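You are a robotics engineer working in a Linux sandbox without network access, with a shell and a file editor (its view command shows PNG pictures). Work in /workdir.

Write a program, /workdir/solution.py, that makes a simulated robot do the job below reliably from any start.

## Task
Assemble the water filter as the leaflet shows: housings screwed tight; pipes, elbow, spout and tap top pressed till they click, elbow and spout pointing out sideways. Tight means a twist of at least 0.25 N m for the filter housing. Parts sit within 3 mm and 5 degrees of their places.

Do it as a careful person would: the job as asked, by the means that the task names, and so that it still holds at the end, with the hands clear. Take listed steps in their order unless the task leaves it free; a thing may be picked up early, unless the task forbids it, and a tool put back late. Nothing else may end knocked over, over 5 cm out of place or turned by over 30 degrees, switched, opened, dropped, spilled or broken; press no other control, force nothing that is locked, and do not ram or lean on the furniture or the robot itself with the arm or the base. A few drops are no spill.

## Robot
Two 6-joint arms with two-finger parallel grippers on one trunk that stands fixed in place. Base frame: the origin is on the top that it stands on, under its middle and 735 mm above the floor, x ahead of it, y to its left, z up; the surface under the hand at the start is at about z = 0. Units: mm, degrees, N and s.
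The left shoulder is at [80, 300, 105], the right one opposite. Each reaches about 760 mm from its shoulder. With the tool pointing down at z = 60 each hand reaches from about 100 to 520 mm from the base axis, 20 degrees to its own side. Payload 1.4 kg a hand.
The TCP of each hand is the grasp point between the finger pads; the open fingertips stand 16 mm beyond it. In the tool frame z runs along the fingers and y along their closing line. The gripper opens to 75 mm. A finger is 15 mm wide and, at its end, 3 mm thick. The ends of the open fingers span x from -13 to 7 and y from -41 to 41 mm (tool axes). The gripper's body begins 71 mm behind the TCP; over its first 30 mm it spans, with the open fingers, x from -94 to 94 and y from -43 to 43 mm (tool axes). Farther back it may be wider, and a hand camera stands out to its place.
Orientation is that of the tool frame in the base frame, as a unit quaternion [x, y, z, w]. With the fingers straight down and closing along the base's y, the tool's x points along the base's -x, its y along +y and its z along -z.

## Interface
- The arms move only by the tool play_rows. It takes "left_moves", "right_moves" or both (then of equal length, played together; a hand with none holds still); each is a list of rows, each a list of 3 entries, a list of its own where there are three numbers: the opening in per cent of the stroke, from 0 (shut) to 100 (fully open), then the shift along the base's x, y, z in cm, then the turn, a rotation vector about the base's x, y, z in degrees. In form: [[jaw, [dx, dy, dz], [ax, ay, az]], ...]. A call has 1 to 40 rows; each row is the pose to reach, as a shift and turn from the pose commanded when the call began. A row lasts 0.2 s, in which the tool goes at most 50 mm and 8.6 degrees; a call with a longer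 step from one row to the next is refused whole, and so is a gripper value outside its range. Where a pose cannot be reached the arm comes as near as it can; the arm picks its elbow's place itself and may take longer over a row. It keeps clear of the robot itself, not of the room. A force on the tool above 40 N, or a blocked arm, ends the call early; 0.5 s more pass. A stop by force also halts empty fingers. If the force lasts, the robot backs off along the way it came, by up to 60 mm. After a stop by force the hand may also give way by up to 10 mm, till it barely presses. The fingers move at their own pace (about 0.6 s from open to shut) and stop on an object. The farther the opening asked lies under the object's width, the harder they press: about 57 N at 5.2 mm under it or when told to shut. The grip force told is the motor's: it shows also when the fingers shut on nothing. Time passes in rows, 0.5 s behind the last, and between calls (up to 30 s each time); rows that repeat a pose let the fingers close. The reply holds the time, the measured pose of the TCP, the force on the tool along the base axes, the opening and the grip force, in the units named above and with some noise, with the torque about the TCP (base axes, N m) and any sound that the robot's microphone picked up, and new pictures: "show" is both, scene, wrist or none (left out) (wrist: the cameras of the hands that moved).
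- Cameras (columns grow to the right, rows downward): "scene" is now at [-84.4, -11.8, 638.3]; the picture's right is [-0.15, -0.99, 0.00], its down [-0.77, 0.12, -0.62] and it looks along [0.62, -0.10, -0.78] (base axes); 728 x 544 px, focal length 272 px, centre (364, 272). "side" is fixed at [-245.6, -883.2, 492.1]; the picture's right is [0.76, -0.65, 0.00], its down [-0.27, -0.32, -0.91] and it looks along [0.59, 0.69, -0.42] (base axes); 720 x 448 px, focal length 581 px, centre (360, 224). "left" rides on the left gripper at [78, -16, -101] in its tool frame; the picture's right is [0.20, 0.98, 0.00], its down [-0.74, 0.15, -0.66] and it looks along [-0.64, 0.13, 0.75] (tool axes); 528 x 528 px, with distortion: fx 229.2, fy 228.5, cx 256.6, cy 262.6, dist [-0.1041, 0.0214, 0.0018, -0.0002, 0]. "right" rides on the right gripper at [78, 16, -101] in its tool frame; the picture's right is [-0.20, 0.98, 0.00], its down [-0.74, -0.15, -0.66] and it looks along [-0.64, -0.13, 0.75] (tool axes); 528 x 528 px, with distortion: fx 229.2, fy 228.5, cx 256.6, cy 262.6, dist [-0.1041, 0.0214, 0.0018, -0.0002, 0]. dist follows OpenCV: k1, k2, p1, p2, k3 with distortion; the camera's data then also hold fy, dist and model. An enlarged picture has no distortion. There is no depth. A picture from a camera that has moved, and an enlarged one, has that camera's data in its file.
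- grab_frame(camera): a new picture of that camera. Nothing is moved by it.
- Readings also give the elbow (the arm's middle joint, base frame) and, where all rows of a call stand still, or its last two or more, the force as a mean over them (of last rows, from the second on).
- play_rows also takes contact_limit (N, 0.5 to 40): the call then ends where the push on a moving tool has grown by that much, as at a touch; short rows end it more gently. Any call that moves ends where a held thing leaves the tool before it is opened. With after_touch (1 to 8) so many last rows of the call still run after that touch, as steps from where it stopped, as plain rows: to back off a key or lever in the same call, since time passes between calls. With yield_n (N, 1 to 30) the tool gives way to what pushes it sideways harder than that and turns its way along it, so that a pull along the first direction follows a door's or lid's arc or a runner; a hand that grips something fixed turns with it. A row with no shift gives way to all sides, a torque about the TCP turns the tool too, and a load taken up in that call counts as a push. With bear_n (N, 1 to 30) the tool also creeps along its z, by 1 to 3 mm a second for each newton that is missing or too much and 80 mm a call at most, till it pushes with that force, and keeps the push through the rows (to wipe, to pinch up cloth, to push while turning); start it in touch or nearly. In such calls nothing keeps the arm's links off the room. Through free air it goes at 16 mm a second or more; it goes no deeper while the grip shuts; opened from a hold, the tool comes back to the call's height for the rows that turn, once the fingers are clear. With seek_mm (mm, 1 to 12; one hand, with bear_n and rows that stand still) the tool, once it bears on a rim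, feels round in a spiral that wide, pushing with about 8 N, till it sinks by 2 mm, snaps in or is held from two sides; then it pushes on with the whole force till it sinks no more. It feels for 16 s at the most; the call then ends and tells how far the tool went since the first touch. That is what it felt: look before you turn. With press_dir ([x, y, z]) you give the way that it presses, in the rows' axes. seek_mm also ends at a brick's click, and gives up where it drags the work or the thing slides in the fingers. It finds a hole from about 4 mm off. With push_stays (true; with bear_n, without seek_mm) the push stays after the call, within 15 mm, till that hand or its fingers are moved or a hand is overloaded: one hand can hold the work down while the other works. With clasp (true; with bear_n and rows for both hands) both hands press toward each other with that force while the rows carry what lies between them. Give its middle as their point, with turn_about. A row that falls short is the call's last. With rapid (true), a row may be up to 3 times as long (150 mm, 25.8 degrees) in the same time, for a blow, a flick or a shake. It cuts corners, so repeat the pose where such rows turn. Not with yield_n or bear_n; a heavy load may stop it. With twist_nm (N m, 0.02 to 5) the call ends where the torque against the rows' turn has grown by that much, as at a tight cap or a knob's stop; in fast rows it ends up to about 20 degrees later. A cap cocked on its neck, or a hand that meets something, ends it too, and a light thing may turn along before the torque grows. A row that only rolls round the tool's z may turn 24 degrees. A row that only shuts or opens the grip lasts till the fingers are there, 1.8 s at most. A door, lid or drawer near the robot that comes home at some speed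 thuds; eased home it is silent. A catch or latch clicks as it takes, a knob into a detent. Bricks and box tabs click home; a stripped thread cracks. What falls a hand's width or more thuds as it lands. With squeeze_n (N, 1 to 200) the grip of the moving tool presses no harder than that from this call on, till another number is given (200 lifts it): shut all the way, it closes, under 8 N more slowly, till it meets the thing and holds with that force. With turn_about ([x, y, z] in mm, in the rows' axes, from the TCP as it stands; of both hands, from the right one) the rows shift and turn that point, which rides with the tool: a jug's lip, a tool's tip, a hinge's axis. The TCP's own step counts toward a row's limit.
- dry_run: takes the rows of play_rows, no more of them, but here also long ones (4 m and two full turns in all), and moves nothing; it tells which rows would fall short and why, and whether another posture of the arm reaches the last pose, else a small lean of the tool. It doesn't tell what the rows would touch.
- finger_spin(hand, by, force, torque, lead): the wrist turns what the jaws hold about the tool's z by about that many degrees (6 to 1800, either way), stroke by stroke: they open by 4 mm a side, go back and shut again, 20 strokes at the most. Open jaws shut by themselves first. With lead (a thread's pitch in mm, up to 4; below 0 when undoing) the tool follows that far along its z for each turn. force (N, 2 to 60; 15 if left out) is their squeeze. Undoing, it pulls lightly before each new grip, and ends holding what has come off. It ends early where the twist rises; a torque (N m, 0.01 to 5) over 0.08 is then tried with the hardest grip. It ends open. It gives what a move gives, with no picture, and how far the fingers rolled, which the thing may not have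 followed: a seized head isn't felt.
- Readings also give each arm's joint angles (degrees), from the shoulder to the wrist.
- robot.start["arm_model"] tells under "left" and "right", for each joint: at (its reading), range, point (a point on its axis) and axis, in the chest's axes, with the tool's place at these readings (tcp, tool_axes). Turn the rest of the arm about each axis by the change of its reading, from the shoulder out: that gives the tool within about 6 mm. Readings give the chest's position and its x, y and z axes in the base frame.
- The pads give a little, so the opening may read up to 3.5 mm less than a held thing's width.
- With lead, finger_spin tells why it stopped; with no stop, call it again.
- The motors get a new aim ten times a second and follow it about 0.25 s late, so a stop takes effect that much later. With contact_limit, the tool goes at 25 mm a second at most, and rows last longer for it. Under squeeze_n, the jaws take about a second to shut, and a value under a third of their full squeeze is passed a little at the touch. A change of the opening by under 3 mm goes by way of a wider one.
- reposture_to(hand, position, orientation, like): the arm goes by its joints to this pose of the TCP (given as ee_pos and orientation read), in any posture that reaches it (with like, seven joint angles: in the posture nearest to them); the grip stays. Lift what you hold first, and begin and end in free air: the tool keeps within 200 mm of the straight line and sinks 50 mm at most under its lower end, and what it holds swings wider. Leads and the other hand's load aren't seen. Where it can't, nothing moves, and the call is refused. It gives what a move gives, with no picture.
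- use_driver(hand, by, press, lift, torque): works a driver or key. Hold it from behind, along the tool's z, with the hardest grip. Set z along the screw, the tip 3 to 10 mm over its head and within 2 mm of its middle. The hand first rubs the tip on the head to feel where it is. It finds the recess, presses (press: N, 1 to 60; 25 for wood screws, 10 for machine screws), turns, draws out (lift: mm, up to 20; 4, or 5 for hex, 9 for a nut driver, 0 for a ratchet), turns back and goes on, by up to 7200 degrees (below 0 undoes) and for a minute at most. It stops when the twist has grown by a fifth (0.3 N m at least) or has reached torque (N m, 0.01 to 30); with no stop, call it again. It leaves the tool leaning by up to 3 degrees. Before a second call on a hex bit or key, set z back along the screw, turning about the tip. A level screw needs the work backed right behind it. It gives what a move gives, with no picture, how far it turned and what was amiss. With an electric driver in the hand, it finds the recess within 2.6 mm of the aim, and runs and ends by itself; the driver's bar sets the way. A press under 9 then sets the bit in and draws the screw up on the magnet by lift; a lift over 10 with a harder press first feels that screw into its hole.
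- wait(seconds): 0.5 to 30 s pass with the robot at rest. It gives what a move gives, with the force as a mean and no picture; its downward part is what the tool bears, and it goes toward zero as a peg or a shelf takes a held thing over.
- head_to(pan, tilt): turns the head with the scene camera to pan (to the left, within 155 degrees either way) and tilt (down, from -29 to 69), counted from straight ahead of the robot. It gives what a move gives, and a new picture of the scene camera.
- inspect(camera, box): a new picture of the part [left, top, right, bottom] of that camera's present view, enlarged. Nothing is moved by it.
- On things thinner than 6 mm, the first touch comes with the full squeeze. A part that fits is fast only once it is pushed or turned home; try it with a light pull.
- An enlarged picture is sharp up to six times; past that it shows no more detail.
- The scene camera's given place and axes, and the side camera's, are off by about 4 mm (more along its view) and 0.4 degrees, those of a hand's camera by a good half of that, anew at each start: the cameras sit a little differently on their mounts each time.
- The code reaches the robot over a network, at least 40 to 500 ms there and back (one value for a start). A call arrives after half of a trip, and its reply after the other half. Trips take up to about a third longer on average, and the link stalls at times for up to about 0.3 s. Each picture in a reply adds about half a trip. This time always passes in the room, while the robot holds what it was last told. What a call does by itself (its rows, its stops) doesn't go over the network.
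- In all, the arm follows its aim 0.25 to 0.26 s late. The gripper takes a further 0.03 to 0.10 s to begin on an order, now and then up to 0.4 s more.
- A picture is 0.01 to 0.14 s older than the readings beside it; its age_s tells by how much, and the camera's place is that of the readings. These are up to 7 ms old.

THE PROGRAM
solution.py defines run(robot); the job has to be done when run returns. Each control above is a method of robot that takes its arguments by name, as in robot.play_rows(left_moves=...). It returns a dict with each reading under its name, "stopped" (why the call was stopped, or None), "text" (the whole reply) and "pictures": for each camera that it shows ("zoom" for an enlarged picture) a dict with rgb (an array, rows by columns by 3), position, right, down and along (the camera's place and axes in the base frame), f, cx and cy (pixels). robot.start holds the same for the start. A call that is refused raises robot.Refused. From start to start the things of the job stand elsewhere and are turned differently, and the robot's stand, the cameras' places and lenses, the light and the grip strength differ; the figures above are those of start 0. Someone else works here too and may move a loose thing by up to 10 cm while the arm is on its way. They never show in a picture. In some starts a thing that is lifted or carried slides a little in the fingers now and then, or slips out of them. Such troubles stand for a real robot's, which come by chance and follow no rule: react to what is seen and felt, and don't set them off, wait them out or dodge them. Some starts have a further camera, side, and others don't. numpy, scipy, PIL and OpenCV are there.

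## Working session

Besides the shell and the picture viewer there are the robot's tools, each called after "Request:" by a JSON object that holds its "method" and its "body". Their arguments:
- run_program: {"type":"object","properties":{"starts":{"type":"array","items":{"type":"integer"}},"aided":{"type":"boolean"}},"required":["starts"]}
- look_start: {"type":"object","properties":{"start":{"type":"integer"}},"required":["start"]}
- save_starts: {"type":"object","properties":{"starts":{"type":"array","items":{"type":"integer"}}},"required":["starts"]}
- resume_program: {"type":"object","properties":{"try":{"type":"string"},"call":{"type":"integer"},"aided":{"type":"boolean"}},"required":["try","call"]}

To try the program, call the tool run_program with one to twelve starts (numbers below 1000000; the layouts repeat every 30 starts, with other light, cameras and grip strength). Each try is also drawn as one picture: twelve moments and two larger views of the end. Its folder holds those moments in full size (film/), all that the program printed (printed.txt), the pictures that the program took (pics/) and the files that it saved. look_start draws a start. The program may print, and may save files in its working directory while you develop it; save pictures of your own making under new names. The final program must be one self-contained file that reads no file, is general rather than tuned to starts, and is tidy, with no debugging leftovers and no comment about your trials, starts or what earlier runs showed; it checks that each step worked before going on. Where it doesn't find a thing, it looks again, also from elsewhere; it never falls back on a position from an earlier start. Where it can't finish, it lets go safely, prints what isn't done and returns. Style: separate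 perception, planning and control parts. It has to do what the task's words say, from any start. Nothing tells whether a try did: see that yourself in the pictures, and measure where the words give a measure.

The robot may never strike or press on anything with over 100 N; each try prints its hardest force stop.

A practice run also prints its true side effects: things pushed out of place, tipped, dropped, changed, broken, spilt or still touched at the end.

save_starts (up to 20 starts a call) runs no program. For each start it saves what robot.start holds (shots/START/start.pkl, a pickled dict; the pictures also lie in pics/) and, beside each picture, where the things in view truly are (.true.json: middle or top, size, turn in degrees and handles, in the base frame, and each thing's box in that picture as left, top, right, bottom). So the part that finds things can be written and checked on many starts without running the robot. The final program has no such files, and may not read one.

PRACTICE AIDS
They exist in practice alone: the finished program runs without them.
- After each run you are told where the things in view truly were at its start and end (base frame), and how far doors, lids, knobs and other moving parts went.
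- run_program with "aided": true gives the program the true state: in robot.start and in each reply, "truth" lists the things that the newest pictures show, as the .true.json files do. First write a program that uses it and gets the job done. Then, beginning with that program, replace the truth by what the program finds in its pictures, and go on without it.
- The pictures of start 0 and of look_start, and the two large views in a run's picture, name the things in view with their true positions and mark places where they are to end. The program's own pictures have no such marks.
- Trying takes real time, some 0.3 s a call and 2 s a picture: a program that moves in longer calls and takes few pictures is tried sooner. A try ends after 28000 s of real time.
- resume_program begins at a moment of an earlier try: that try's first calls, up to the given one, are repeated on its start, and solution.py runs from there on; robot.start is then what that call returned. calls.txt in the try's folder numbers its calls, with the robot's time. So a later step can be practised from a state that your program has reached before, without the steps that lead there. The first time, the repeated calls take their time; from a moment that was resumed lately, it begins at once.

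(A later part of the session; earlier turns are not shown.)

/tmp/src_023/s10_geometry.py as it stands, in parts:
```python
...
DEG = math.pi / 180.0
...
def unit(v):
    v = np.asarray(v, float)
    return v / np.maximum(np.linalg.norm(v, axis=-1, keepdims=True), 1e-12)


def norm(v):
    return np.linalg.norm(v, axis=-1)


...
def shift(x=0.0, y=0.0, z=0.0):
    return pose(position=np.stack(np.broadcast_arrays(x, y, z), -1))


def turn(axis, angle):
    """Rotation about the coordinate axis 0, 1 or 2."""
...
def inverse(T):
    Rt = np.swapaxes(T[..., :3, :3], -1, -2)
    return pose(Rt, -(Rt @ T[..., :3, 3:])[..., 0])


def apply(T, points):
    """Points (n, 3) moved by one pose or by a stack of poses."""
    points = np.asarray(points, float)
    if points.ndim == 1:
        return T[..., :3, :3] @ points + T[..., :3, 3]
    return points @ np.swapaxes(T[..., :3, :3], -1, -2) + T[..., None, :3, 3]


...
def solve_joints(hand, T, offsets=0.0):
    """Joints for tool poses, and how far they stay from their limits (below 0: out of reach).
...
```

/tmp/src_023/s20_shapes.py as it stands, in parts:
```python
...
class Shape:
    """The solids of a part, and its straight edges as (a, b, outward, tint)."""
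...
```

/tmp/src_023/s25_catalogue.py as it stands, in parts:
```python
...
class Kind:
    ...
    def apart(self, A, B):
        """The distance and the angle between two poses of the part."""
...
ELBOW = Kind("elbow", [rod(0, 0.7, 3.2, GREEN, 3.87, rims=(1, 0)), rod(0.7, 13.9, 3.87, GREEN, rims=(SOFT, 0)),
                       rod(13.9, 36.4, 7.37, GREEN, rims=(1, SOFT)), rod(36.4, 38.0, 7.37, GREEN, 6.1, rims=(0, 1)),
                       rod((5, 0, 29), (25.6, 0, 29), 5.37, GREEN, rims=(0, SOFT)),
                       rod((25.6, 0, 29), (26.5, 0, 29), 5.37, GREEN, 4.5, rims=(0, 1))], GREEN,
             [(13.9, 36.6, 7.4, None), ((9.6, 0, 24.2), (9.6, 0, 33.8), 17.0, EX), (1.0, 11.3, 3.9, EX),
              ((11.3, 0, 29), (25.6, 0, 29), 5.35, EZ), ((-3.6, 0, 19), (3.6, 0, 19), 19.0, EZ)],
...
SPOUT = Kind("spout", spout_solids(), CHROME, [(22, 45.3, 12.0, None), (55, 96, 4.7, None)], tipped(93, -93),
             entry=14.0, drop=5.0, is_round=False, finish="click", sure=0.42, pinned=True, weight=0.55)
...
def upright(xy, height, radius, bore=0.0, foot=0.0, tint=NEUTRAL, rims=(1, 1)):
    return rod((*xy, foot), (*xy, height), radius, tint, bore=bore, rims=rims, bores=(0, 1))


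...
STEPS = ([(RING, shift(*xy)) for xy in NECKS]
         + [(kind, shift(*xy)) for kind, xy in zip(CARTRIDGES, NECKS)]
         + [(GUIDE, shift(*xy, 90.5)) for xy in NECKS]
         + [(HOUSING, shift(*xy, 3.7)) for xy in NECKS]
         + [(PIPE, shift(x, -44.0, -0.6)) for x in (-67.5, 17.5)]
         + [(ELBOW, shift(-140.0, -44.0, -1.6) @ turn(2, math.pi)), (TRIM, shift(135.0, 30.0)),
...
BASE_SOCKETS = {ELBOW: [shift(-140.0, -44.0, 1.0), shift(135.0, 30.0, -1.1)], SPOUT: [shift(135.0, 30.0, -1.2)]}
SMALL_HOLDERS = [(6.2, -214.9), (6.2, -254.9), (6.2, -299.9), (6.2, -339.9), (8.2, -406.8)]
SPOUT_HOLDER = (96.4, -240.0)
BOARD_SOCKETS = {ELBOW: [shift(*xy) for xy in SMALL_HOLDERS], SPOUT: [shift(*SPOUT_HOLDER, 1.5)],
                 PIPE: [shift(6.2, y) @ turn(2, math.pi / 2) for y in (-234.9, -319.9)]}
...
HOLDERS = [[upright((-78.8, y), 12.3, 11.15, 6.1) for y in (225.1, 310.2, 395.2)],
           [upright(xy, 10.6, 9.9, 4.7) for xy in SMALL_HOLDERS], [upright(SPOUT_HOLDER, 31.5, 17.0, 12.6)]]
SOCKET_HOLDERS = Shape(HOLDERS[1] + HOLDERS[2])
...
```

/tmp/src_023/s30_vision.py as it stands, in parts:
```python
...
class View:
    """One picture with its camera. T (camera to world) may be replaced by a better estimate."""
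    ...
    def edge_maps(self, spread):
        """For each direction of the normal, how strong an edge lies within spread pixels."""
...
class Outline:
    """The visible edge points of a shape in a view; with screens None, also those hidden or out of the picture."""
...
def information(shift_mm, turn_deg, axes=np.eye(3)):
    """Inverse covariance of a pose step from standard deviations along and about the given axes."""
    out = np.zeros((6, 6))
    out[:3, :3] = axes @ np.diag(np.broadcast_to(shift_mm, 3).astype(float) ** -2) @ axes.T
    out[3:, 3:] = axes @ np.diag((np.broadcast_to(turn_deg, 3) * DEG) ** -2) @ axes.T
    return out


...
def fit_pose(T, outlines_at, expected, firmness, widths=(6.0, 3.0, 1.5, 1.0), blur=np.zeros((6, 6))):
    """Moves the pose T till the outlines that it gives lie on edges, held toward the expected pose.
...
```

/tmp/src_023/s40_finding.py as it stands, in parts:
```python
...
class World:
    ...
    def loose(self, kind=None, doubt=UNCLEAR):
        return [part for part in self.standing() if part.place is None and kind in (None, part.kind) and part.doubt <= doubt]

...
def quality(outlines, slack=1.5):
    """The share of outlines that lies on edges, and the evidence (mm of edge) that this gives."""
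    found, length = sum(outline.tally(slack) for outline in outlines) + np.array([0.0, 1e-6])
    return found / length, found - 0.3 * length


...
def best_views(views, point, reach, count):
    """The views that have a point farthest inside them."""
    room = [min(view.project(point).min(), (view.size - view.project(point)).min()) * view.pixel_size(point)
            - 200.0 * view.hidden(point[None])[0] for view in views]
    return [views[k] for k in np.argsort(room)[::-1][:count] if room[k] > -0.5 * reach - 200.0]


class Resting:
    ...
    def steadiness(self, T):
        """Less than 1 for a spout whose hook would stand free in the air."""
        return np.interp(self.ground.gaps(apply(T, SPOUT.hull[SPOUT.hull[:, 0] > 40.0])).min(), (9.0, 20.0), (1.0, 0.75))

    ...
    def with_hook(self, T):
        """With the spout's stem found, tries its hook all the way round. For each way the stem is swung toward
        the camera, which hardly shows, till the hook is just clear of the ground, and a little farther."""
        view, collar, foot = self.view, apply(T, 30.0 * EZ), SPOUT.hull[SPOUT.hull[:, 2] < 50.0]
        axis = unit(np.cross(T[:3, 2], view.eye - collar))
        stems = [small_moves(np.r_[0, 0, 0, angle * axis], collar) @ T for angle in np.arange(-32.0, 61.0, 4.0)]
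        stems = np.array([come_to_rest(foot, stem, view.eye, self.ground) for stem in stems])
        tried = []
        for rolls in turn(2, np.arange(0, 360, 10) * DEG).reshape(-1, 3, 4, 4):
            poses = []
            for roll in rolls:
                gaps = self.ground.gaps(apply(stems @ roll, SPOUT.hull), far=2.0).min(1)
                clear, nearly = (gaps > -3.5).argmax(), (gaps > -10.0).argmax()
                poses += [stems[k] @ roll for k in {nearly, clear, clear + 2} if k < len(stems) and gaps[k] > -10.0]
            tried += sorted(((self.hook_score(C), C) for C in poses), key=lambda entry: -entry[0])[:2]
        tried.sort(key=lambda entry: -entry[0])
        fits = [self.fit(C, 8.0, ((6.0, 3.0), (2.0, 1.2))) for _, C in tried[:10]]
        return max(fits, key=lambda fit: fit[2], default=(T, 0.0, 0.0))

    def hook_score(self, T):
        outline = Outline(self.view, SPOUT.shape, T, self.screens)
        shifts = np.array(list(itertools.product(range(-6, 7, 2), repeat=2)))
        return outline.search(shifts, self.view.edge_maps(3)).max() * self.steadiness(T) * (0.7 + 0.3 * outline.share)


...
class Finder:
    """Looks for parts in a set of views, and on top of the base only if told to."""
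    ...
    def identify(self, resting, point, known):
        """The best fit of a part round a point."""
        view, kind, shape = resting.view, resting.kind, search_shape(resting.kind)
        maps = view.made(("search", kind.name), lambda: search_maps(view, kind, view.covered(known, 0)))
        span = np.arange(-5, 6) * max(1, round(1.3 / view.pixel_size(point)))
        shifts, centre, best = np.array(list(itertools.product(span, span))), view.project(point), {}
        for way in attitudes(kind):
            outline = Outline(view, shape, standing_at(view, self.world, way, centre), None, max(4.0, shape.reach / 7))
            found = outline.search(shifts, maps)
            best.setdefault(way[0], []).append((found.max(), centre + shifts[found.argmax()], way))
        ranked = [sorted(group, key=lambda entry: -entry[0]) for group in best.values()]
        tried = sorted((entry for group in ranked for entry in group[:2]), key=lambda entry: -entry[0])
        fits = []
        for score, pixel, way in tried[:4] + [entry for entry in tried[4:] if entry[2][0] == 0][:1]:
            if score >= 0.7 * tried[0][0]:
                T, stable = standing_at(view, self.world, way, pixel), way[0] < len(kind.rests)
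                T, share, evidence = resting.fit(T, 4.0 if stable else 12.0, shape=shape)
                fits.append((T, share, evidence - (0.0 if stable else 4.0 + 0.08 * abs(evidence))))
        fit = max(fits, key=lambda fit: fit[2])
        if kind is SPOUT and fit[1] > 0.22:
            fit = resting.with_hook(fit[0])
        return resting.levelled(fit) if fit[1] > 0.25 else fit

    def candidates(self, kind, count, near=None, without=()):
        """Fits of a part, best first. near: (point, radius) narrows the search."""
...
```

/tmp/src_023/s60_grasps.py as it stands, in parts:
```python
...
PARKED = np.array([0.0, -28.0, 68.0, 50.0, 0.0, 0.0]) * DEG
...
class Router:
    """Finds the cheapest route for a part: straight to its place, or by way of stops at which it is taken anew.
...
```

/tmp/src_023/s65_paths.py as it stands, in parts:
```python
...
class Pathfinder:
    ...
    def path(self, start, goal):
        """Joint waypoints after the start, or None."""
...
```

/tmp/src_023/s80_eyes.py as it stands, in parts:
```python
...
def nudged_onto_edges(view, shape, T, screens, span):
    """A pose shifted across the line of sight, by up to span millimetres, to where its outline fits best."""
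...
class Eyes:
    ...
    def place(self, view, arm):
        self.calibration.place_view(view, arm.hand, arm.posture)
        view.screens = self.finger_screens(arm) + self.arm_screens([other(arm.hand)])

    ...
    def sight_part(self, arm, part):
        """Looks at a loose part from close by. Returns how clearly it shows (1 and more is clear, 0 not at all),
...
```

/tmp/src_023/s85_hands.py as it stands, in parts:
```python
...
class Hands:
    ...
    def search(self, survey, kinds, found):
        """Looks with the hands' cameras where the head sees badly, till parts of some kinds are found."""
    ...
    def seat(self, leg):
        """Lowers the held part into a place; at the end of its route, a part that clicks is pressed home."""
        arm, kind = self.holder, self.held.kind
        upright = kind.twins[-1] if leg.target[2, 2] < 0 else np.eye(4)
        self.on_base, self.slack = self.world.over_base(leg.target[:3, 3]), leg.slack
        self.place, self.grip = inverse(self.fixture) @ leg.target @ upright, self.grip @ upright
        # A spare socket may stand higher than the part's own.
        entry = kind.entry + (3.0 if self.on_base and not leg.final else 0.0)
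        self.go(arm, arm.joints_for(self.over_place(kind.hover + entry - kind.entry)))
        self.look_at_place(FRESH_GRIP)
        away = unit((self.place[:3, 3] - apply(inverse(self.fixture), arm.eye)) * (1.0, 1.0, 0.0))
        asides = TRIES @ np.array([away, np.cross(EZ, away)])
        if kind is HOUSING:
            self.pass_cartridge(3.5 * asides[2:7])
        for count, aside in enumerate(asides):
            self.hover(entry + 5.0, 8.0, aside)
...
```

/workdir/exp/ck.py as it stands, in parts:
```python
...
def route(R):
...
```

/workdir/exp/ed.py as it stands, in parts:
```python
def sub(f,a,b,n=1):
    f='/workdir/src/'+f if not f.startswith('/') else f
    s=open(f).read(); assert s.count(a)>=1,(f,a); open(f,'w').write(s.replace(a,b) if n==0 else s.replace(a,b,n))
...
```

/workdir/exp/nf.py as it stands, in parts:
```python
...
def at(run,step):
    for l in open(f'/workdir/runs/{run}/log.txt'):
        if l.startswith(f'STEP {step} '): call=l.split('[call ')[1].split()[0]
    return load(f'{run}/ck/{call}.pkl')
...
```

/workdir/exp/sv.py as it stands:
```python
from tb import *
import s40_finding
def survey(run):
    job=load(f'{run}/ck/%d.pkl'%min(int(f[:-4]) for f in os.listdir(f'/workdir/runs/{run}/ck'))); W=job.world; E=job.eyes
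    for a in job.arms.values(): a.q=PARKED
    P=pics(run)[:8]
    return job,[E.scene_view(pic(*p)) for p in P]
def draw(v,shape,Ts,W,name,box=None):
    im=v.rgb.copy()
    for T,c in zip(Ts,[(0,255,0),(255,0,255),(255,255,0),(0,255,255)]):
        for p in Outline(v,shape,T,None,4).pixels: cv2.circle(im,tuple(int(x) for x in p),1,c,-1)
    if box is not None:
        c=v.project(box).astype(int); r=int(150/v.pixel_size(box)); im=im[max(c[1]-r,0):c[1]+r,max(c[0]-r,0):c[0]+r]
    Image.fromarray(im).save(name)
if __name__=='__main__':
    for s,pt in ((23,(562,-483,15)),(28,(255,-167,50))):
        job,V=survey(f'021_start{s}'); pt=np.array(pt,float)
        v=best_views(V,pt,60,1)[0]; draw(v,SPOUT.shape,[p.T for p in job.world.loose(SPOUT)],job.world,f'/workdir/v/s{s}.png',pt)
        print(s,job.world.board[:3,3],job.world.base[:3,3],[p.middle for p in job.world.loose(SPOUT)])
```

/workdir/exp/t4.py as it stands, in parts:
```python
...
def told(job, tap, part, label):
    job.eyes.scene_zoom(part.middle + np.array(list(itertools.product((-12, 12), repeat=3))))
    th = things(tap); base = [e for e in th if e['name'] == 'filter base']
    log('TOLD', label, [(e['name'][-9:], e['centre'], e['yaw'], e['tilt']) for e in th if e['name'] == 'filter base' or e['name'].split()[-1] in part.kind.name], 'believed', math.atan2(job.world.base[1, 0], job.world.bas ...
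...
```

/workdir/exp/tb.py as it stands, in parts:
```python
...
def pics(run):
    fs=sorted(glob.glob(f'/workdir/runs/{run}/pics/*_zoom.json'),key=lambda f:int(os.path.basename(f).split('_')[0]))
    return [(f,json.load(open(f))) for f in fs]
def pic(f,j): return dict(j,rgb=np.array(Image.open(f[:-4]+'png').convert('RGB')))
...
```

```bash
cd /workdir; grep -h "onward.*stop" runs/02[23]_start*/log.txt | grep "0.00 1.00\]" | head -40; grep -c "does not go in" runs/02[123]_start*/log.txt | grep -v ":0"
```

```text
  onward 15.15 stop [382.3 -39.7 45.7] [0.01 -0.00 1.00]
  onward 11.48 stop [358.6 -404.3 12.0] [0.00 0.00 1.00]
  onward 12.51 stop [355.3 -337.4 12.0] [0.00 0.00 1.00]
  onward 26.20 stop [356.1 -252.2 11.6] [-0.00 0.00 1.00]
  onward 22.30 stop [357.9 -404.2 12.6] [0.00 -0.00 1.00]
  onward 7.00 stop [325.0 -177.5 12.0] [0.00 0.00 1.00]
  onward 11.01 stop [379.9 -229.6 47.0] [-0.00 -0.00 1.00]
  onward 22.85 stop [379.8 -230.0 46.9] [-0.01 0.00 1.00]
  onward 9.25 stop [190.0 0.96 0.00] [0.00 0.00 1.00]
  onward 32.27 stop [375.8 -329.3 46.3] [0.01 -0.00 1.00]
  onward 10.96 stop [359.4 -405.0 12.0] [-0.00 -0.00 1.00]
  onward 14.12 stop [356.2 -116.3 12.0] [0.00 0.00 1.00]
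  onward 18.38 stop [356.4 -241.1 12.5] [0.00 -0.00 1.00]
  onward 19.15 stop [188.8 164.3 41.4] [0.01 -0.00 1.00]
  onward 22.11 stop [359.8 -309.0 12.7] [0.00 -0.00 1.00]
  onward 22.15 stop [356.2 -241.3 12.0] [-0.00 0.00 1.00]
  onward 8.10 stop [190.0 -6.39 0.00] [0.00 0.00 1.00]
  onward 9.70 stop [355.2 -416.3 12.0] [0.00 -0.00 1.00]
  onward 21.27 stop [123.5 -164.3 41.5] [-0.02 0.00 1.00]
  onward 24.38 stop [123.7 -164.0 41.6] [-0.02 0.00 1.00]
  onward 11.26 stop [356.9 -356.2 12.0] [0.00 0.00 1.00]
  onward 19.23 stop [176.5 -151.8 42.6] [-0.02 -0.00 1.00]
  onward 17.45 stop [360.8 -306.3 12.0] [-0.00 -0.00 1.00]
  onward 16.82 stop [383.9 -35.2 44.6] [-0.01 0.00 1.00]
  onward 9.68 stop [352.1 -238.0 12.0] [-0.00 -0.00 1.00]
  onward 11.64 stop [352.2 -305.7 11.7] [0.00 -0.00 1.00]
  onward 16.86 stop [354.7 -304.1 11.7] [0.00 0.00 1.00]
  onward 11.38 stop [373.7 -36.6 45.9] [0.00 -0.00 1.00]
  onward 19.26 stop [374.6 -35.8 45.3] [0.00 0.00 1.00]
  onward 11.19 stop [367.3 -490.7 12.0] [-0.00 0.00 1.00]
  onward 39.11 stop [390.4 -219.1 45.1] [-0.01 0.00 1.00]
  onward 29.29 stop [391.0 -218.0 44.5] [-0.00 0.00 1.00]
  onward 15.79 stop [390.0 -218.2 44.8] [-0.00 -0.00 1.00]
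  onward 8.21 stop [310.0 2.62 12.0] [0.00 0.00 1.00]
  onward 17.55 stop [357.8 -255.4 12.0] [-0.00 0.00 1.00]
  onward 25.14 stop [355.1 -115.9 12.0] [0.00 -0.00 1.00]
  onward 16.04 stop [355.2 -115.7 12.3] [0.00 0.00 1.00]
  onward 8.10 stop [190.0 -6.01 0.00] [0.00 0.00 1.00]
runs/021_start20/log.txt:1
runs/021_start27/log.txt:2
runs/022_start39/log.txt:1
runs/022_start57/log.txt:2
runs/023_start42/log.txt:1
```

```bash
cd /workdir/exp; cat > h5.py <<'E'
from sv import *
S_=[(os.path.basename(r),)+survey(os.path.basename(r)) for r in [f'/workdir/runs/{x}' for x in ('023_start33','023_start42','023_start43','023_start37','022_start35','023_start66')]]
for h,r,b in ((10.6,9.9,4.7),(12.3,9.9,4.7),(13.0,9.9,4.7),(13.6,9.9,4.7),(13.0,9.9,4.2),(13.0,9.4,4.2),(13.0,9.9,5.3)):
    out=[]
    for run,job,V in S_:
        W=job.world; xy=(6.2,-404.9)
        sh=Shape([upright((0,0),h,r,b)]); T=W.board@shift(*xy)
        v=best_views(V,T[:3,3],20,1)[0]
        S=nudged_onto_edges(v,sh,T,(),8.)
        M=fit_pose(S,lambda M:[Outline(v,sh,M)],T,information((8,8,0.05),0.05),(3.,2.,1.5,1.,1.))[0]
        out.append((apply(inverse(W.board),M[:3,3])[:2]-xy,round(quality([Outline(v,sh,M)],0.8)[0],2)))
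    print(h,r,b,*[f'{d} {q}' for d,q in out])
E
python3 h5.py; cd ..; grep -B12 -A12 "onward.*\(404.3\|405.0\|309.0\|306.3\|305.7\|304.1\) 1[12]" runs/02[23]_start*/log.txt | grep -e entered -e push -e onward -e down | cut -c1-150 | head -40
```

```text
10.6 9.9 4.7 [ 2.2 -3. ] 0.56 [ 2.2 -2.3] 0.56 [ 1.9 -2. ] 0.47 [ 2.1 -1.7] 0.6 [ 2.3 -1.3] 0.63 [ 1.8 -2.2] 0.56
12.3 9.9 4.7 [ 0.7 -1.1] 0.56 [ 0.8 -0.9] 0.57 [ 0.7 -0.8] 0.54 [ 0.7 -0.8] 0.6 [ 0.9 -0.6] 0.66 [ 0.7 -0.8] 0.6
13.0 9.9 4.7 [ 0.3 -0.5] 0.62 [ 0.4 -0.4] 0.65 [ 0.2 -0.4] 0.57 [ 0.3 -0.4] 0.65 [ 0.4 -0.3] 0.72 [ 0.3 -0.4] 0.65
13.6 9.9 4.7 [ 0.  -0.1] 0.65 [0. 0.] 0.68 [-0.1 -0. ] 0.58 [-0.  -0.2] 0.63 [ 0.1 -0.2] 0.76 [ 0.  -0.1] 0.67
13.0 9.9 4.2 [ 0.3 -0.5] 0.67 [ 0.4 -0.3] 0.68 [ 0.3 -0.4] 0.62 [ 0.3 -0.4] 0.68 [ 0.4 -0.3] 0.74 [ 0.3 -0.4] 0.68
13.0 9.4 4.2 [ 0.1 -0.5] 0.49 [ 0.2 -0.4] 0.52 [ 0.1 -0.4] 0.49 [ 0.1 -0.4] 0.42 [ 0.2 -0.3] 0.46 [ 0.2 -0.4] 0.55
13.0 9.9 5.3 [ 0.3 -0.5] 0.56 [ 0.3 -0.3] 0.59 [ 0.1 -0.2] 0.51 [ 0.2 -0.4] 0.55 [ 0.3 -0.3] 0.6 [ 0.2 -0.3] 0.6
runs/022_start38/log.txt:  onward 11.48 stop [358.6 -404.3 12.0] [0.00 0.00 1.00]
runs/022_start38/log.txt-  entered [0.80 0.51 13.6] of 11.20
runs/022_start53/log.txt:  onward 10.96 stop [359.4 -405.0 12.0] [-0.00 -0.00 1.00]
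runs/022_start53/log.txt-  entered [0.44 1.36 13.7] of 11.20
runs/022_start57/log.txt:  onward 22.11 stop [359.8 -309.0 12.7] [0.00 -0.00 1.00]
runs/022_start57/log.txt-  entered [2.37 1.00 14.1] of 11.20
runs/023_start31/log.txt:  onward 17.45 stop [360.8 -306.3 12.0] [-0.00 -0.00 1.00]
runs/023_start31/log.txt-  entered [1.30 -0.71 13.7] of 11.20
runs/023_start37/log.txt-  onward 9.68 stop [352.1 -238.0 12.0] [-0.00 -0.00 1.00]
runs/023_start37/log.txt:  onward 11.64 stop [352.2 -305.7 11.7] [0.00 -0.00 1.00]
runs/023_start37/log.txt-  entered [1.38 0.77 12.4] of 11.20
runs/023_start37/log.txt-  push 3.50 [-0.85 -0.34 12.3] read [-0.20 -1.30 3.40] 32.00
runs/023_start37/log.txt-  push 3.50 [1.64 0.00 12.1] read [-4.30 -3.30 3.30] 32.00
runs/023_start37/log.txt:  onward 16.86 stop [354.7 -304.1 11.7] [0.00 0.00 1.00]
runs/023_start37/log.txt-  entered [3.49 2.02 15.1] of 11.20
```

```bash
cd /workdir/exp; cat > e1.py <<'E'
import sys; sys.path.insert(0,'/workdir/exp')
from ed import *
sub('s25_catalogue.py',"SMALL_HOLDERS = [(6.2, -214.9), (6.2, -254.9), (6.2, -299.9), (6.2, -339.9), (8.2, -406.8)]\nSPOUT_HOLDER = (96.4, -240.0)",
 "PIPE_HOLDERS = [(6.2, -214.9), (6.2, -254.9), (6.2, -299.9), (6.2, -339.9)]\nELBOW_HOLDER, SPOUT_HOLDER = (6.2, -404.9), (96.4, -240.0)")
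sub('s25_catalogue.py',"{ELBOW: [shift(*xy) for xy in SMALL_HOLDERS], SPOUT","{ELBOW: [shift(*xy) for xy in PIPE_HOLDERS + [ELBOW_HOLDER]], SPOUT")
sub('s25_catalogue.py',"           [upright(xy, 10.6, 9.9, 4.7) for xy in SMALL_HOLDERS], [upright(SPOUT_HOLDER, 31.5, 17.0, 12.6)]]",
 "           [upright(xy, 10.6, 9.9, 4.7) for xy in PIPE_HOLDERS] + [upright(ELBOW_HOLDER, 13.6, 9.9, 4.3)],\n           [upright(SPOUT_HOLDER, 31.5, 17.0, 12.6)]]")
sub('s85_hands.py',"entry = kind.entry + (3.0 if self.on_base and not leg.final else 0.0)","entry = kind.entry + (0.0 if leg.final else 3.0)")
sub('s40_finding.py','''    def hook_score(self, T):
        outline = Outline(self.view, SPOUT.shape, T, self.screens)
        shifts = np.array(list(itertools.product(range(-6, 7, 2), repeat=2)))
        return outline.search(shifts, self.view.edge_maps(3)).max() * self.steadiness(T) * (0.7 + 0.3 * outline.share)
''','''    def with_outlet(self, fit):
        """With the elbow's body found, tries its outlet all the way round: it may lean on something."""
        starts = sorted(fit[0] @ turn(2, np.arange(15, 360, 15) * DEG), key=lambda T: -self.rough_score(T))
        T, share, evidence = max((self.fit(T, 12.0, ((5.0, 3.0), (2.0, 1.0))) for T in starts[:5]), key=lambda fit: fit[2])
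        return max(fit, (T, share, evidence - 2.0 - 0.08 * abs(evidence)), key=lambda fit: fit[2])

    def rough_score(self, T):
        outline = Outline(self.view, self.kind.shape, T, self.screens)
        shifts = np.array(list(itertools.product(range(-6, 7, 2), repeat=2)))
        return outline.search(shifts, self.view.edge_maps(3)).max() * (0.7 + 0.3 * outline.share)
''')
sub('s40_finding.py',"((self.hook_score(C), C) for C in poses)","((self.rough_score(C) * self.steadiness(C), C) for C in poses)")
sub('s40_finding.py','''            fit = resting.with_hook(fit[0])
''','''            fit = resting.with_hook(fit[0])
        if kind is ELBOW and 0.22 < fit[1] < 0.72:
            fit = resting.with_outlet(fit)
''')
E
python3 e1.py; cat > el.py <<'E'
from tb import *
from sv import draw
def wrist(job,hand,p):
    E=job.eyes; v=View(pic(*p),E.white); arm=job.arms[hand]
    arm.q=solve_joints(hand,v.told@inverse(E.lens_mounts[hand]))[0]; arm.aim=arm.q; arm.width=50.
    E.place(v,arm); return v
def centre_ray(p):
    f,j=p; w,h=Image.open(f[:-4]+'png').size
    return unit(np.array(j['along'])+np.array(j['right'])*(w/2-j['cx'])/j['f']+np.array(j['down'])*(h/2-j['cy'])/j['f'])
if __name__=='__main__':
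  n=0
  for run,pt,lo,hi in (('023_start33',(498,-671,6),641,815),('023_start42',(398,-555,7),642,795)):
    job=at(run,14); W=job.world; E=job.eyes
    for a in job.arms.values(): a.q=PARKED
    part=W.loose(ELBOW)[0]; T0=part.T.copy(); print(run,part.middle)
    P=[p for p in pics(run) if norm(np.cross(centre_ray(p),np.array(pt)-p[1]['position']))<25 and norm(np.array(pt)-p[1]['position'])<330 and p[1]['f']>500]
    for p in P[:12]:
        cal=copy.deepcopy(job.hands.calibration.__dict__); part.T=T0
        v=wrist(job,'right',p); E.wrist_view=lambda *a:v; t=time.time()
        r=E.sight_part(job.arms['right'],part)
        if r is not None:
            print(n,os.path.basename(p[0]),round(r[0],2),apply(r[1],ELBOW.shape.middle),'x',r[1][:3,0].round(2)*100,'z',r[1][:3,2].round(2)*100,round(time.time()-t,1)); draw(v,ELBOW.shape,[r[1]],W,f'/workdir/v/e{n:02d}.png'); n+=1
        job.hands.calibration.__dict__.update(cal)
E
rm -f ../v/e??.png; python3 el.py | grep -v "^   "; cd ..; python3 mont.py v/m.png 6 280 v/e??.png
```

```text
023_start33 [ 498.7 -671.     5.9]
0 111_zoom.json 0.78 [ 500.9 -666.2    7.4] x [ 70. -70. -10.] z [71. 69. 11.] 0.7
1 113_zoom.json 0.99 [ 490.7 -656.5   14.5] x [-30.  58.  76.] z [89. 46. -1.] 0.4
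2 115_zoom.json 1.01 [ 489.3 -658.3   14.8] x [-30.  58.  76.] z [89. 46. -0.] 0.4
3 126_zoom.json 1.38 [ 491.3 -656.1   14.3] x [-31.  58.  76.] z [88. 47. -0.] 0.4
4 129_zoom.json 1.28 [ 489.9 -658.5   14.6] x [-31.  58.  76.] z [88. 47.  0.] 0.5
5 131_zoom.json 0.1 [ 498.7 -671.     5.9] x [ 47. -88.  -8.] z [88. 47.  0.] 0.3
6 784_zoom.json 0.98 [ 488.8 -658.8   13.6] x [-32.  65.  69.] z [90. 44. -0.] 0.5
7 786_zoom.json 0.81 [ 486.3 -656.9   15.1] x [96. 29. -4.] z [-20.  75.  63.] 0.6
8 788_zoom.json 1.24 [ 491.5 -656.8   13.7] x [-33.  65.  69.] z [89. 45. -0.] 0.6
9 807_zoom.json 0.91 [ 495.6 -675.8    6.9] x [ 37. -93.   2.] z [93. 37. -4.] 0.5
10 809_zoom.json 1.5 [ 490.2 -657.8   13.5] x [-33.  64.  69.] z [90. 45.  1.] 0.6
11 811_zoom.json 0.1 [ 498.7 -671.     5.9] x [ 47. -88.  -8.] z [88. 47.  0.] 0.5
023_start42 [ 398.4 -555.3    6.8]
12 057_zoom.json 1.27 [ 393.  -539.5   13.7] x [-23.  69.  68.] z [-95. -31.   0.] 0.6
13 062_zoom.json 1.34 [ 392.8 -539.5   14. ] x [-24.  69.  68.] z [-95. -32.  -1.] 0.6
14 779_zoom.json 0.1 [ 398.4 -555.3    6.8] x [ 31. -95.  -8.] z [-95. -31.  -1.] 0.4
15 781_zoom.json 1.49 [ 394.  -537.9   13. ] x [-24.  69.  68.] z [-95. -33.  -1.] 0.6
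16 783_zoom.json 1.14 [ 393.8 -538.6   13.5] x [-25.  71.  66.] z [-94. -33.   0.] 0.5
17 805_zoom.json 1.41 [ 392.7 -539.5   14.2] x [-23.  70.  67.] z [-95. -31.   0.] 0.6
18 807_zoom.json 1.3 [ 394.4 -540.    13.7] x [-24.  70.  67.] z [-95. -32.  -0.] 0.7
19 809_zoom.json 1.38 [ 392.6 -537.7   12.8] x [-23.  68.  69.] z [-95. -31.  -2.] 0.6
20 829_zoom.json 1.48 [ 400.3 -546.3   10.2] x [-2. 87. 50.] z [-100.   -1.   -1.] 0.6
21 831_zoom.json 1.43 [ 399.  -545.6   12.5] x [-2. 84. 54.] z [-100.   -2.   -1.] 0.6
22 834_zoom.json 0.85 [ 399.4 -546.    13.2] x [100.   5.  -3.] z [-3. 83. 56.] 0.6
23 836_zoom.json 0.1 [ 398.4 -555.3    6.8] x [ 31. -95.  -8.] z [-95. -31.  -1.] 0.5
```

View /workdir/v/m.png

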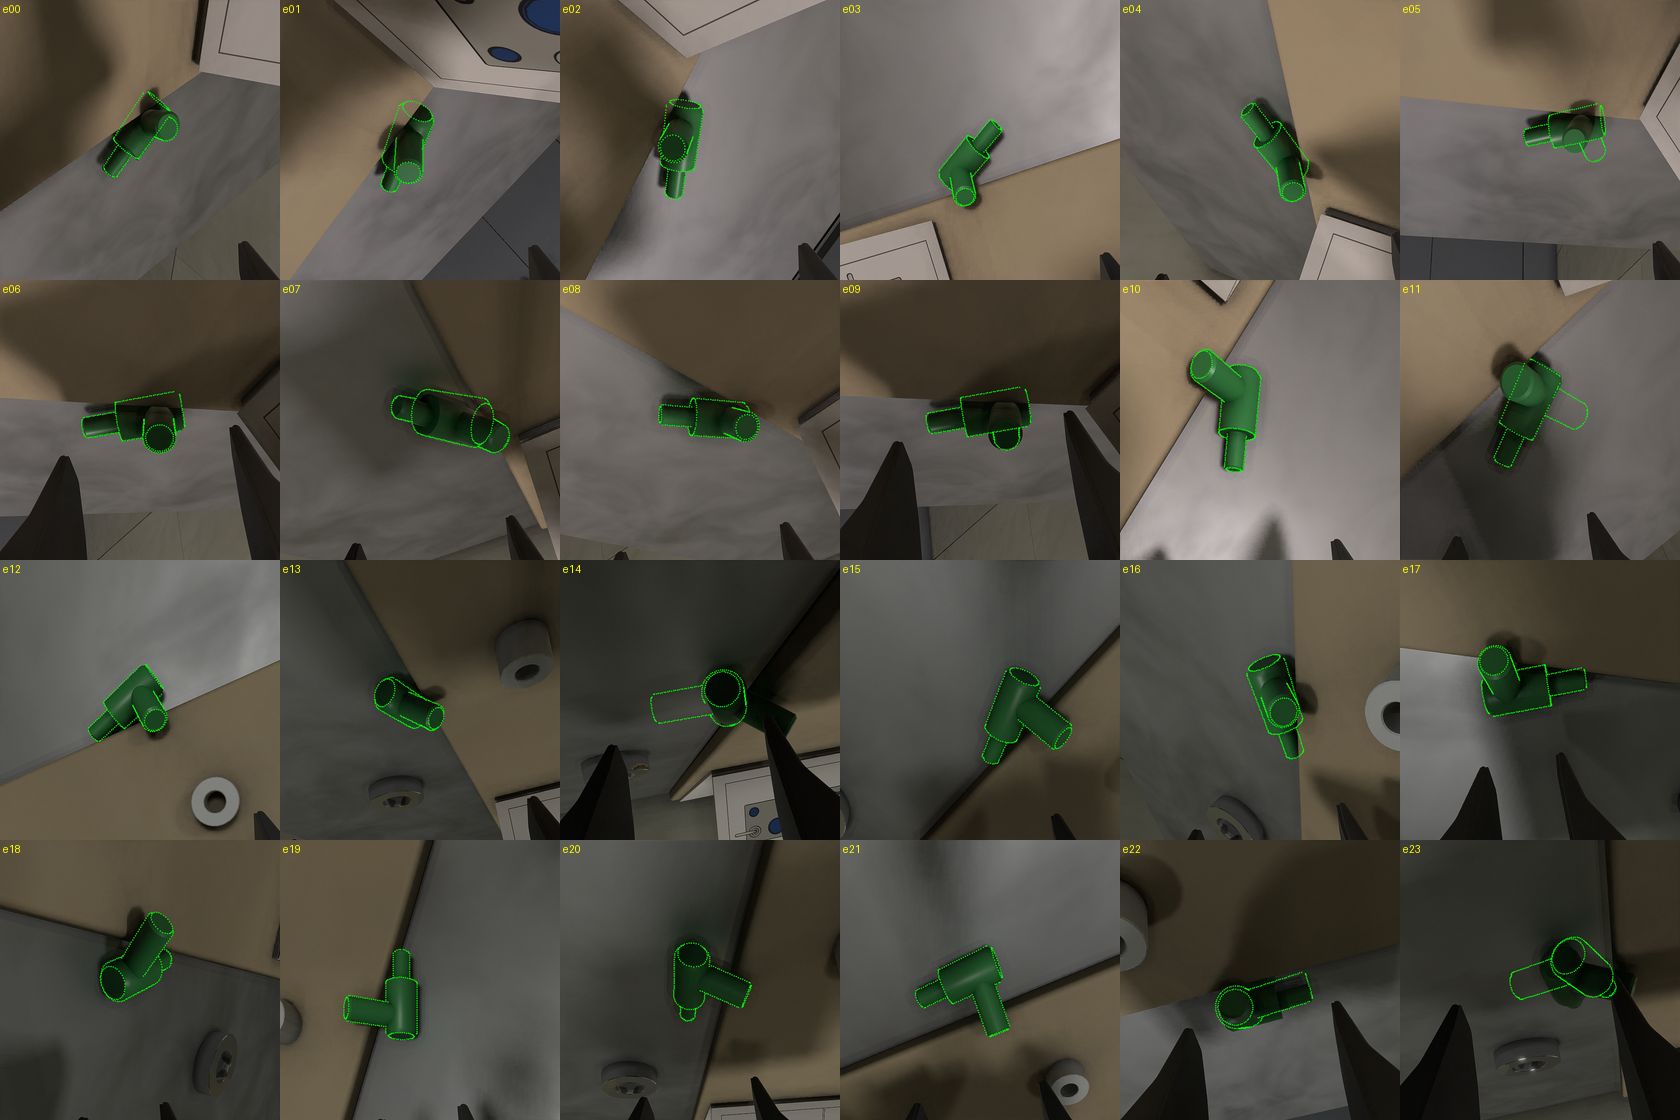

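```bash
cd /workdir/exp; cat > el2.py <<'E'
from el import *
from sv import survey
for run,pt,good in (('023_start33',(498,-671,6),'809'),('023_start42',(398,-555,7),'781')):
    job,V=survey(run); W=job.world
    W.parts=[p for p in W.parts if p.kind is not ELBOW]; t=time.time()
    for T,s,e in Finder(V,W).candidates(ELBOW,6): print('head',round(s,2),round(e),apply(T,ELBOW.shape.middle),T[:3,0].round(2)*100,T[:3,2].round(2)*100,round(time.time()-t,1))
    job=at(run,14); W=job.world; E=job.eyes
    for a in job.arms.values(): a.q=PARKED
    part=W.loose(ELBOW)[0]
    P=[p for p in pics(run) if norm(np.cross(centre_ray(p),np.array(pt)-p[1]['position']))<25 and norm(np.array(pt)-p[1]['position'])<330 and p[1]['f']>500]
    v=wrist(job,'right',[p for p in P if good in p[0]][0]); E.wrist_view=lambda *a:v
    part.T=E.sight_part(job.arms['right'],part)[1]; T0=part.T
    for p in P[:12]:
        cal=copy.deepcopy(job.hands.calibration.__dict__)
        v=wrist(job,'right',p)
        r=E.sight_part(job.arms['right'],part); print('again',os.path.basename(p[0]),r and (round(r[0],2),[round(x,1) for x in ELBOW.apart(r[1],T0)*np.array([1,1/DEG])]))
        job.hands.calibration.__dict__.update(cal)
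    for a in job.arms.values(): a.q=PARKED
    for slack in (0.,2.):
        print(route(Router(W,job.arms,part,W.base@STEPS[14][1],slack=slack)))
E
python3 el2.py | grep -v "^    "
```

```text
head 0.58 38 [ 488.6 -657.9   14.5] [-31.  58.  76.] [88. 48.  0.] 2.2
again 111_zoom.json (np.float64(1.19), [np.float64(3.1), np.float64(5.5)])
again 113_zoom.json (np.float64(1.0), [np.float64(1.6), np.float64(5.5)])
again 115_zoom.json (np.float64(1.01), [np.float64(1.6), np.float64(5.4)])
again 126_zoom.json (np.float64(1.39), [np.float64(2.3), np.float64(5.7)])
again 129_zoom.json (np.float64(1.28), [np.float64(1.3), np.float64(5.4)])
again 131_zoom.json (np.float64(0.99), [np.float64(1.6), np.float64(5.1)])
again 784_zoom.json (np.float64(0.97), [np.float64(1.7), np.float64(0.9)])
again 786_zoom.json (np.float64(1.22), [np.float64(0.9), np.float64(0.8)])
again 788_zoom.json (np.float64(1.25), [np.float64(1.7), np.float64(0.8)])
again 807_zoom.json (np.float64(1.0), [np.float64(2.1), np.float64(0.9)])
again 809_zoom.json (np.float64(1.49), [np.float64(0.0), np.float64(0.0)])
again 811_zoom.json (np.float64(1.38), [np.float64(2.4), np.float64(0.2)])
30.8
  right w11 gc2.3 z[-1.  -0.3  0. ]: tilt31 c1.3 at[ 476. -672.    7.] up[0.7 0.7 0. ] > tilt45 c2.8 at[365. 167.  19.] up[0.5 0.9 0. ]
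  right w34 gc2.5 z[ 0.  -0.7 -0.7]: tilt45 c2.2 at[367. 164.  19.] up[-0.1  1.   0. ] > tilt45 c2.6 at[ 352. -453.   12.] up[-0. -0.  1.]S
  right w15 gc2.2 z[-0.5  0.  -0.9]: tilt30 c0.4 at[ 352. -453.   12.] up[-0. -0.  1.]S > tilt31 c0.6 at[ 159. -187.   42.] up[-0. -0.  1.]S
27.8
  right w11 gc2.3 z[-1.  -0.3  0. ]: tilt31 c1.1 at[ 476. -672.    7.] up[0.7 0.7 0. ] > tilt45 c2.8 at[365. 167.  19.] up[0.5 0.9 0. ]
  right w34 gc2.5 z[ 0.  -0.7 -0.7]: tilt45 c1.2 at[367. 164.  19.] up[-0.1  1.   0. ] > tilt45 c1.4 at[ 352. -453.   12.] up[-0. -0.  1.]S
  right w15 gc1.4 z[-0.5  0.  -0.9]: tilt30 c0.4 at[ 352. -453.   12.] up[-0. -0.  1.]S > tilt31 c0.8 at[ 159. -187.   42.] up[-0. -0.  1.]S
head 0.52 33 [ 391.9 -536.6   13.6] [-25.  69.  68.] [-95. -33.  -1.] 2.2
head 0.42 17 [ 389.5 -534.    18.3] [54. 62. 57.] [-83.  26.  50.] 2.2
head 0.38 17 [ 386.  -538.3   15.6] [99. 13.  2.] [-10.  69.  72.] 2.2
again 057_zoom.json (np.float64(1.28), [np.float64(2.0), np.float64(1.1)])
again 062_zoom.json (np.float64(1.34), [np.float64(2.1), np.float64(0.6)])
again 779_zoom.json (np.float64(1.03), [np.float64(1.0), np.float64(0.9)])
again 781_zoom.json (np.float64(1.5), [np.float64(0.3), np.float64(0.0)])
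again 783_zoom.json (np.float64(1.14), [np.float64(0.9), np.float64(1.4)])
again 805_zoom.json (np.float64(1.44), [np.float64(2.3), np.float64(1.1)])
again 807_zoom.json (np.float64(1.3), [np.float64(2.2), np.float64(0.7)])
again 809_zoom.json (np.float64(1.38), [np.float64(1.4), np.float64(1.7)])
again 829_zoom.json (np.float64(1.47), [np.float64(10.9), np.float64(22.4)])
again 831_zoom.json (np.float64(1.41), [np.float64(9.3), np.float64(20.0)])
again 834_zoom.json (np.float64(1.4), [np.float64(10.1), np.float64(22.4)])
again 836_zoom.json (np.float64(1.26), [np.float64(11.0), np.float64(22.3)])
28.0
  right w11 gc2.6 z[-0.7  0.7  0. ]: tilt2 c0.1 at[ 414. -538.    7.] up[ 0.7 -0.7 -0. ] > tilt44 c0.8 at[ 200. -125.    7.] up[ 0. -1.  0.]
  right w34 gc2.5 z[ 0.   0.7 -0.7]: tilt45 c1.6 at[ 200. -125.    7.] up[-0.1 -1.   0. ] > tilt45 c3.1 at[ 365. -489.   12.] up[-0.  0.  1.]S
  right w34 gc1.7 z[ 0.  -0.4 -0.9]: tilt23 c0.2 at[ 365. -489.   12.] up[-0.  0.  1.]S > tilt22 c1.4 at[315.  55.  44.] up[-0.  0.  1.]S
24.2
  right w11 gc2.1 z[-0.7  0.7  0. ]: tilt2 c0.1 at[ 414. -538.    7.] up[ 0.7 -0.7 -0. ] > tilt44 c0.9 at[ 200. -125.    7.] up[ 0. -1.  0.]
  right w34 gc2.5 z[ 0.   0.7 -0.7]: tilt45 c0.4 at[ 200. -125.    7.] up[-0.1 -1.   0. ] > tilt45 c1.1 at[ 365. -489.   12.] up[-0.  0.  1.]S
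  right w15 gc1.5 z[ 0.1 -0.  -1. ]: tilt8 c0.0 at[ 365. -489.   12.] up[-0.  0.  1.]S > tilt7 c1.5 at[315.  55.  44.] up[-0.  0.  1.]S
```

```bash
cd /workdir; grep -h "^TEXT" runs/023_start*/log.txt | grep "out of reach" | cut -c1-420 | sed 's/time: .*//' | head -50; grep -c "fell short" runs/02[23]_start*/log.txt | grep -v ":0"; cat src/devlog.py | head -60
```

```text
runs/022_start34/log.txt:2
runs/022_start36/log.txt:1
runs/022_start39/log.txt:1
runs/022_start50/log.txt:1
runs/022_start51/log.txt:1
runs/022_start57/log.txt:2
runs/023_start30/log.txt:1
runs/023_start31/log.txt:7
runs/023_start33/log.txt:1
runs/023_start37/log.txt:6
runs/023_start42/log.txt:3
runs/023_start45/log.txt:1
runs/023_start66/log.txt:14
runs/023_start69/log.txt:1
runs/023_start87/log.txt:1
import numpy as np, cv2, time, os, pickle, resource
from PIL import Image
_F=[None,0,None]
def fmt(a):
    if isinstance(a,np.ndarray): return '['+' '.join(f'{v:.2f}' if abs(v)<10 else f'{v:.1f}' for v in a.ravel())+']'
    if isinstance(a,(float,np.floating)): return f'{a:.2f}'
    if isinstance(a,(list,tuple)): return '('+' '.join(fmt(x) for x in a)+')'
    return str(a)
def log(*a):
    if _F[0] is None: _F[0]=open('log.txt','w')
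    print(*[fmt(x) for x in a],file=_F[0],flush=True)
def show(name,view,outlines):
    _F[1]+=1
    im=view.rgb.copy()
    for o in outlines:
        k=view.f[0]/o.view.f[0]
        for p,v in zip(o.pixels,o.support()):
            cv2.circle(im,tuple(np.round(((p+.5)*k-.5)*8).astype(int).tolist()),7,(0,255,0) if v>.4 else (255,0,255),-1,cv2.LINE_AA,3)
    cv2.putText(im,f'{_F[1]} {name}',(3,16),0,.55,(255,255,0),2)
    os.makedirs('dbg',exist_ok=True); Image.fromarray(im).save(f'dbg/{_F[1]:03d}.jpg',quality=85)
    return f'#{_F[1]}'
class Tap:
    def __init__(self,robot,calls=0):
        self._r=robot; self.calls=calls; self.start=robot.start; self.Refused=robot.Refused; self.time=0.; self.deadline=1e9; self.truth=None; _F[2]=self
    def __getattr__(self,name):
        f=getattr(self._r,name)
        def call(**kw):
            if self.time>self.deadline and name=='inspect': raise TimeoutError()
            self.calls+=1
            r=f(**kw); self.time=r.get('time',self.time); self.truth=r.get('truth')
            if name not in('inspect','grab_frame','head_to'):
                extra=[l[:230] for l in r['text'].split('\n') if l.strip() and not l.startswith(('left_','right_','chest','head ','time','left joints allow','right joints allow','stops so far'))]
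                if extra: log('   TEXT',self.calls,extra)
            return r
        return call
def now():
    t=_F[2]
    return f'[call {t.calls} t {t.time:.0f} cpu {time.process_time():.0f} mem {resource.getrusage(0).ru_maxrss//1024}]' if t else ''
def _named(g):
    out={}
    for k,v in g.items():
        if isinstance(v,type) and v.__module__==g['View'].__module__ or type(v).__name__ in('Kind','Shape','Block','Rods','Obstacles') or k=='PARKED': out[k]=v
    return out
def checkpoint(job,g):
    if _F[2] is None: return
    ids={id(v):k for k,v in _named(g).items()}; ids[id(_F[2])]='robot'
    class P(pickle.Pickler):
        def persistent_id(s,o): return ids.get(id(o),'none' if type(o) is dict and o is getattr(job.eyes.head,'_made',None) else None)
    os.makedirs('ck',exist_ok=True)
    with open(f'ck/{_F[2].calls}.pkl','wb') as f: P(f).dump(job)
def restore(path,g,robot):
    names=_named(g); names['robot']=robot; names['none']={}
    class U(pickle.Unpickler):
        def persistent_load(s,k): return names[k]
    return U(open(path,'rb')).load()
```

```bash
cd /workdir; ls runs/023_start66 | head; grep -h -B3 -A1 "out of reach" runs/023_start66/log.txt | cut -c1-330 | head -30; head -c 1500 runs/023_start66/calls.txt
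```

```text
calls.txt
ck
dbg
film
film.png
log.txt
pics
printed.txt
solution.py
   look prior 0.63 64.71 ((0.66 68.26) (0.66 68.26))
   sight 0.66 chi 0 [0.12 0.03 0.38] [-0.00 0.15 0.46] #102
   examined top guide (1.15) moved [0.88 -0.25 -0.01] 0.30
   TEXT 239 (left hand out of reach, approached as far as the arm can: row 6 (row 6: the arm would meet the robot's body; short by 5.0 mm and 0.0 degrees))
 TROUBLE the left arm fell short of a pose [call 240 t 516 cpu 64 mem 324]
--
   look prior 0.72 83.10 ((0.71 80.77) (0.43 22.52))
   sight 0.68 chi 0 [-0.02 -0.02 0.05] [-0.35 0.08 -0.01] #112
   examined top guide (1.31) moved [-0.17 -2.30 0.25] 0.44
   TEXT 258 (left hand out of reach, approached as far as the arm can: row 6 (row 6: the arm would meet the robot's body; short by 4.0 mm and 0.0 degrees))
 TROUBLE the left arm fell short of a pose [call 259 t 546 cpu 67 mem 324]
--
   sight 0.70 chi 0 [-0.02 0.00 0.11] [0.10 0.17 -1.98] #121
   examined top guide (1.35) moved [-0.12 2.02 -0.07] 0.44
   glide [2.83 0.35 -1.92] dq [0.30 0.15 0.24 0.87 0.33 0.35]
   TEXT 276 (left hand out of reach, approached as far as the arm can: row 4 (row 4: the arm would meet the robot's body; short by 10.0 mm and 2.0 degrees))
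 TROUBLE the left arm fell short of a pose [call 277 t 565 cpu 70 mem 324]
--
   tiles #122
survey (hous[386,458,29]0.65 hous[217,478,28]0.56 hous[363,187,73]0.48 elbo[424,-525,6]0.78 link[332,-445,30]0.55 link[314,-286,29]0.56 tap[389,-210,22]0.68 trim[404,-386,18]0.62 spou[404,-320,101]0.41 top[138,361,12]0.42) missing ()
  leg left 13.31 stop tilt 15 > 15 w 32.00 at [138.0 361.5 12.0] [call 290 t 572 cpu 72 mem 324]
   TEXT 291 (left hand out of reach, approached as far as the arm can: row 35 (row 35: the arm would meet the robot's body; short by 6.0 mm and 2.0 degrees))
 TROUBLE the left arm fell short of a pose [call 292 t 583 cpu 72 mem 324]
--
   look prior 0.71 79.77 ((0.69 75.15) (0.45 25.26))
   sight 0.67 chi 0 [0.00 -0.02 0.04] [-0.40 0.07 -0.02] #138
   examined top guide (1.29) moved [0.12 -2.03 0.09] 0.50
   TEXT 308 (left hand out of reach, approached as far as the arm can: row 6 (row 6: the arm would meet the robot's body; short by 6.0 mm and 0.0 degrees))
 TROUBLE the left arm fell short of a pose [call 309 t 601 cpu 75 mem 324]
--
1 4.6 s play_rows
2 5.4 s reposture_to
3 11.0 s play_rows
4 11.8 s reposture_to
5 12.9 s head_to
6 14.1 s head_to
7 14.2 s inspect
8 14.4 s inspect
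9 14.5 s inspect
10 14.6 s inspect
11 14.7 s inspect
12 14.8 s inspect
13 15.0 s inspect
14 15.1 s inspect
15 48.5 s play_rows
16 48.6 s grab_frame
17 57.3 s play_rows
18 63.1 s play_rows
19 63.1 s grab_frame
20 66.9 s play_rows
21 67.0 s grab_frame
22 71.2 s play_rows
23 71.3 s grab_frame
24 76.6 s play_rows
25 76.7 s grab_frame
26 79.1 s play_rows
27 79.2 s grab_frame
28 83.3 s play_rows
29 84.1 s reposture_to
30 89.0 s play_rows
31 89.0 s grab_frame
32 96.5 s play_rows
33 96.6 s grab_frame
34 105.5 s play_rows
35 111.5 s play_rows
36 111.6 s grab_frame
37 116.1 s play_rows
38 116.2 s grab_frame
39 125.0 s play_rows
40 128.6 s play_rows
41 128.7 s grab_frame
42 133.8 s play_rows
43 133.8 s grab_frame
44 138.5 s play_rows
45 138.6 s inspect
46 148.6 s play_rows
47 149.4 s play_rows
48 150.2 s reposture_to
49 158.9 s play_rows
50 160.1 s play_rows
51 160.2 s inspect
52 170.1 s play_rows
53 171.2 s play_rows
54 172.0 s reposture_to
55 179.9 s play_rows
56 180.0 s inspect
57 186.5 s play_rows
58 187.3 s reposture_to
59 194.6 s play_rows
60 194.7 s inspect
61 199.6 s play_rows
62 199.7 s inspect
63 207.5 s play_rows
64 208.3 s reposture_to
65 212.1 s play_rows
66 212.2 s inspect
67 215.9 s play_rows
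68 218.3 s play_rows
69 219.9 s play_rows
70 221.1 s play_rows
71 221.2 s inspect
72 224.2 s play_rows
73 224.3 s inspect
```

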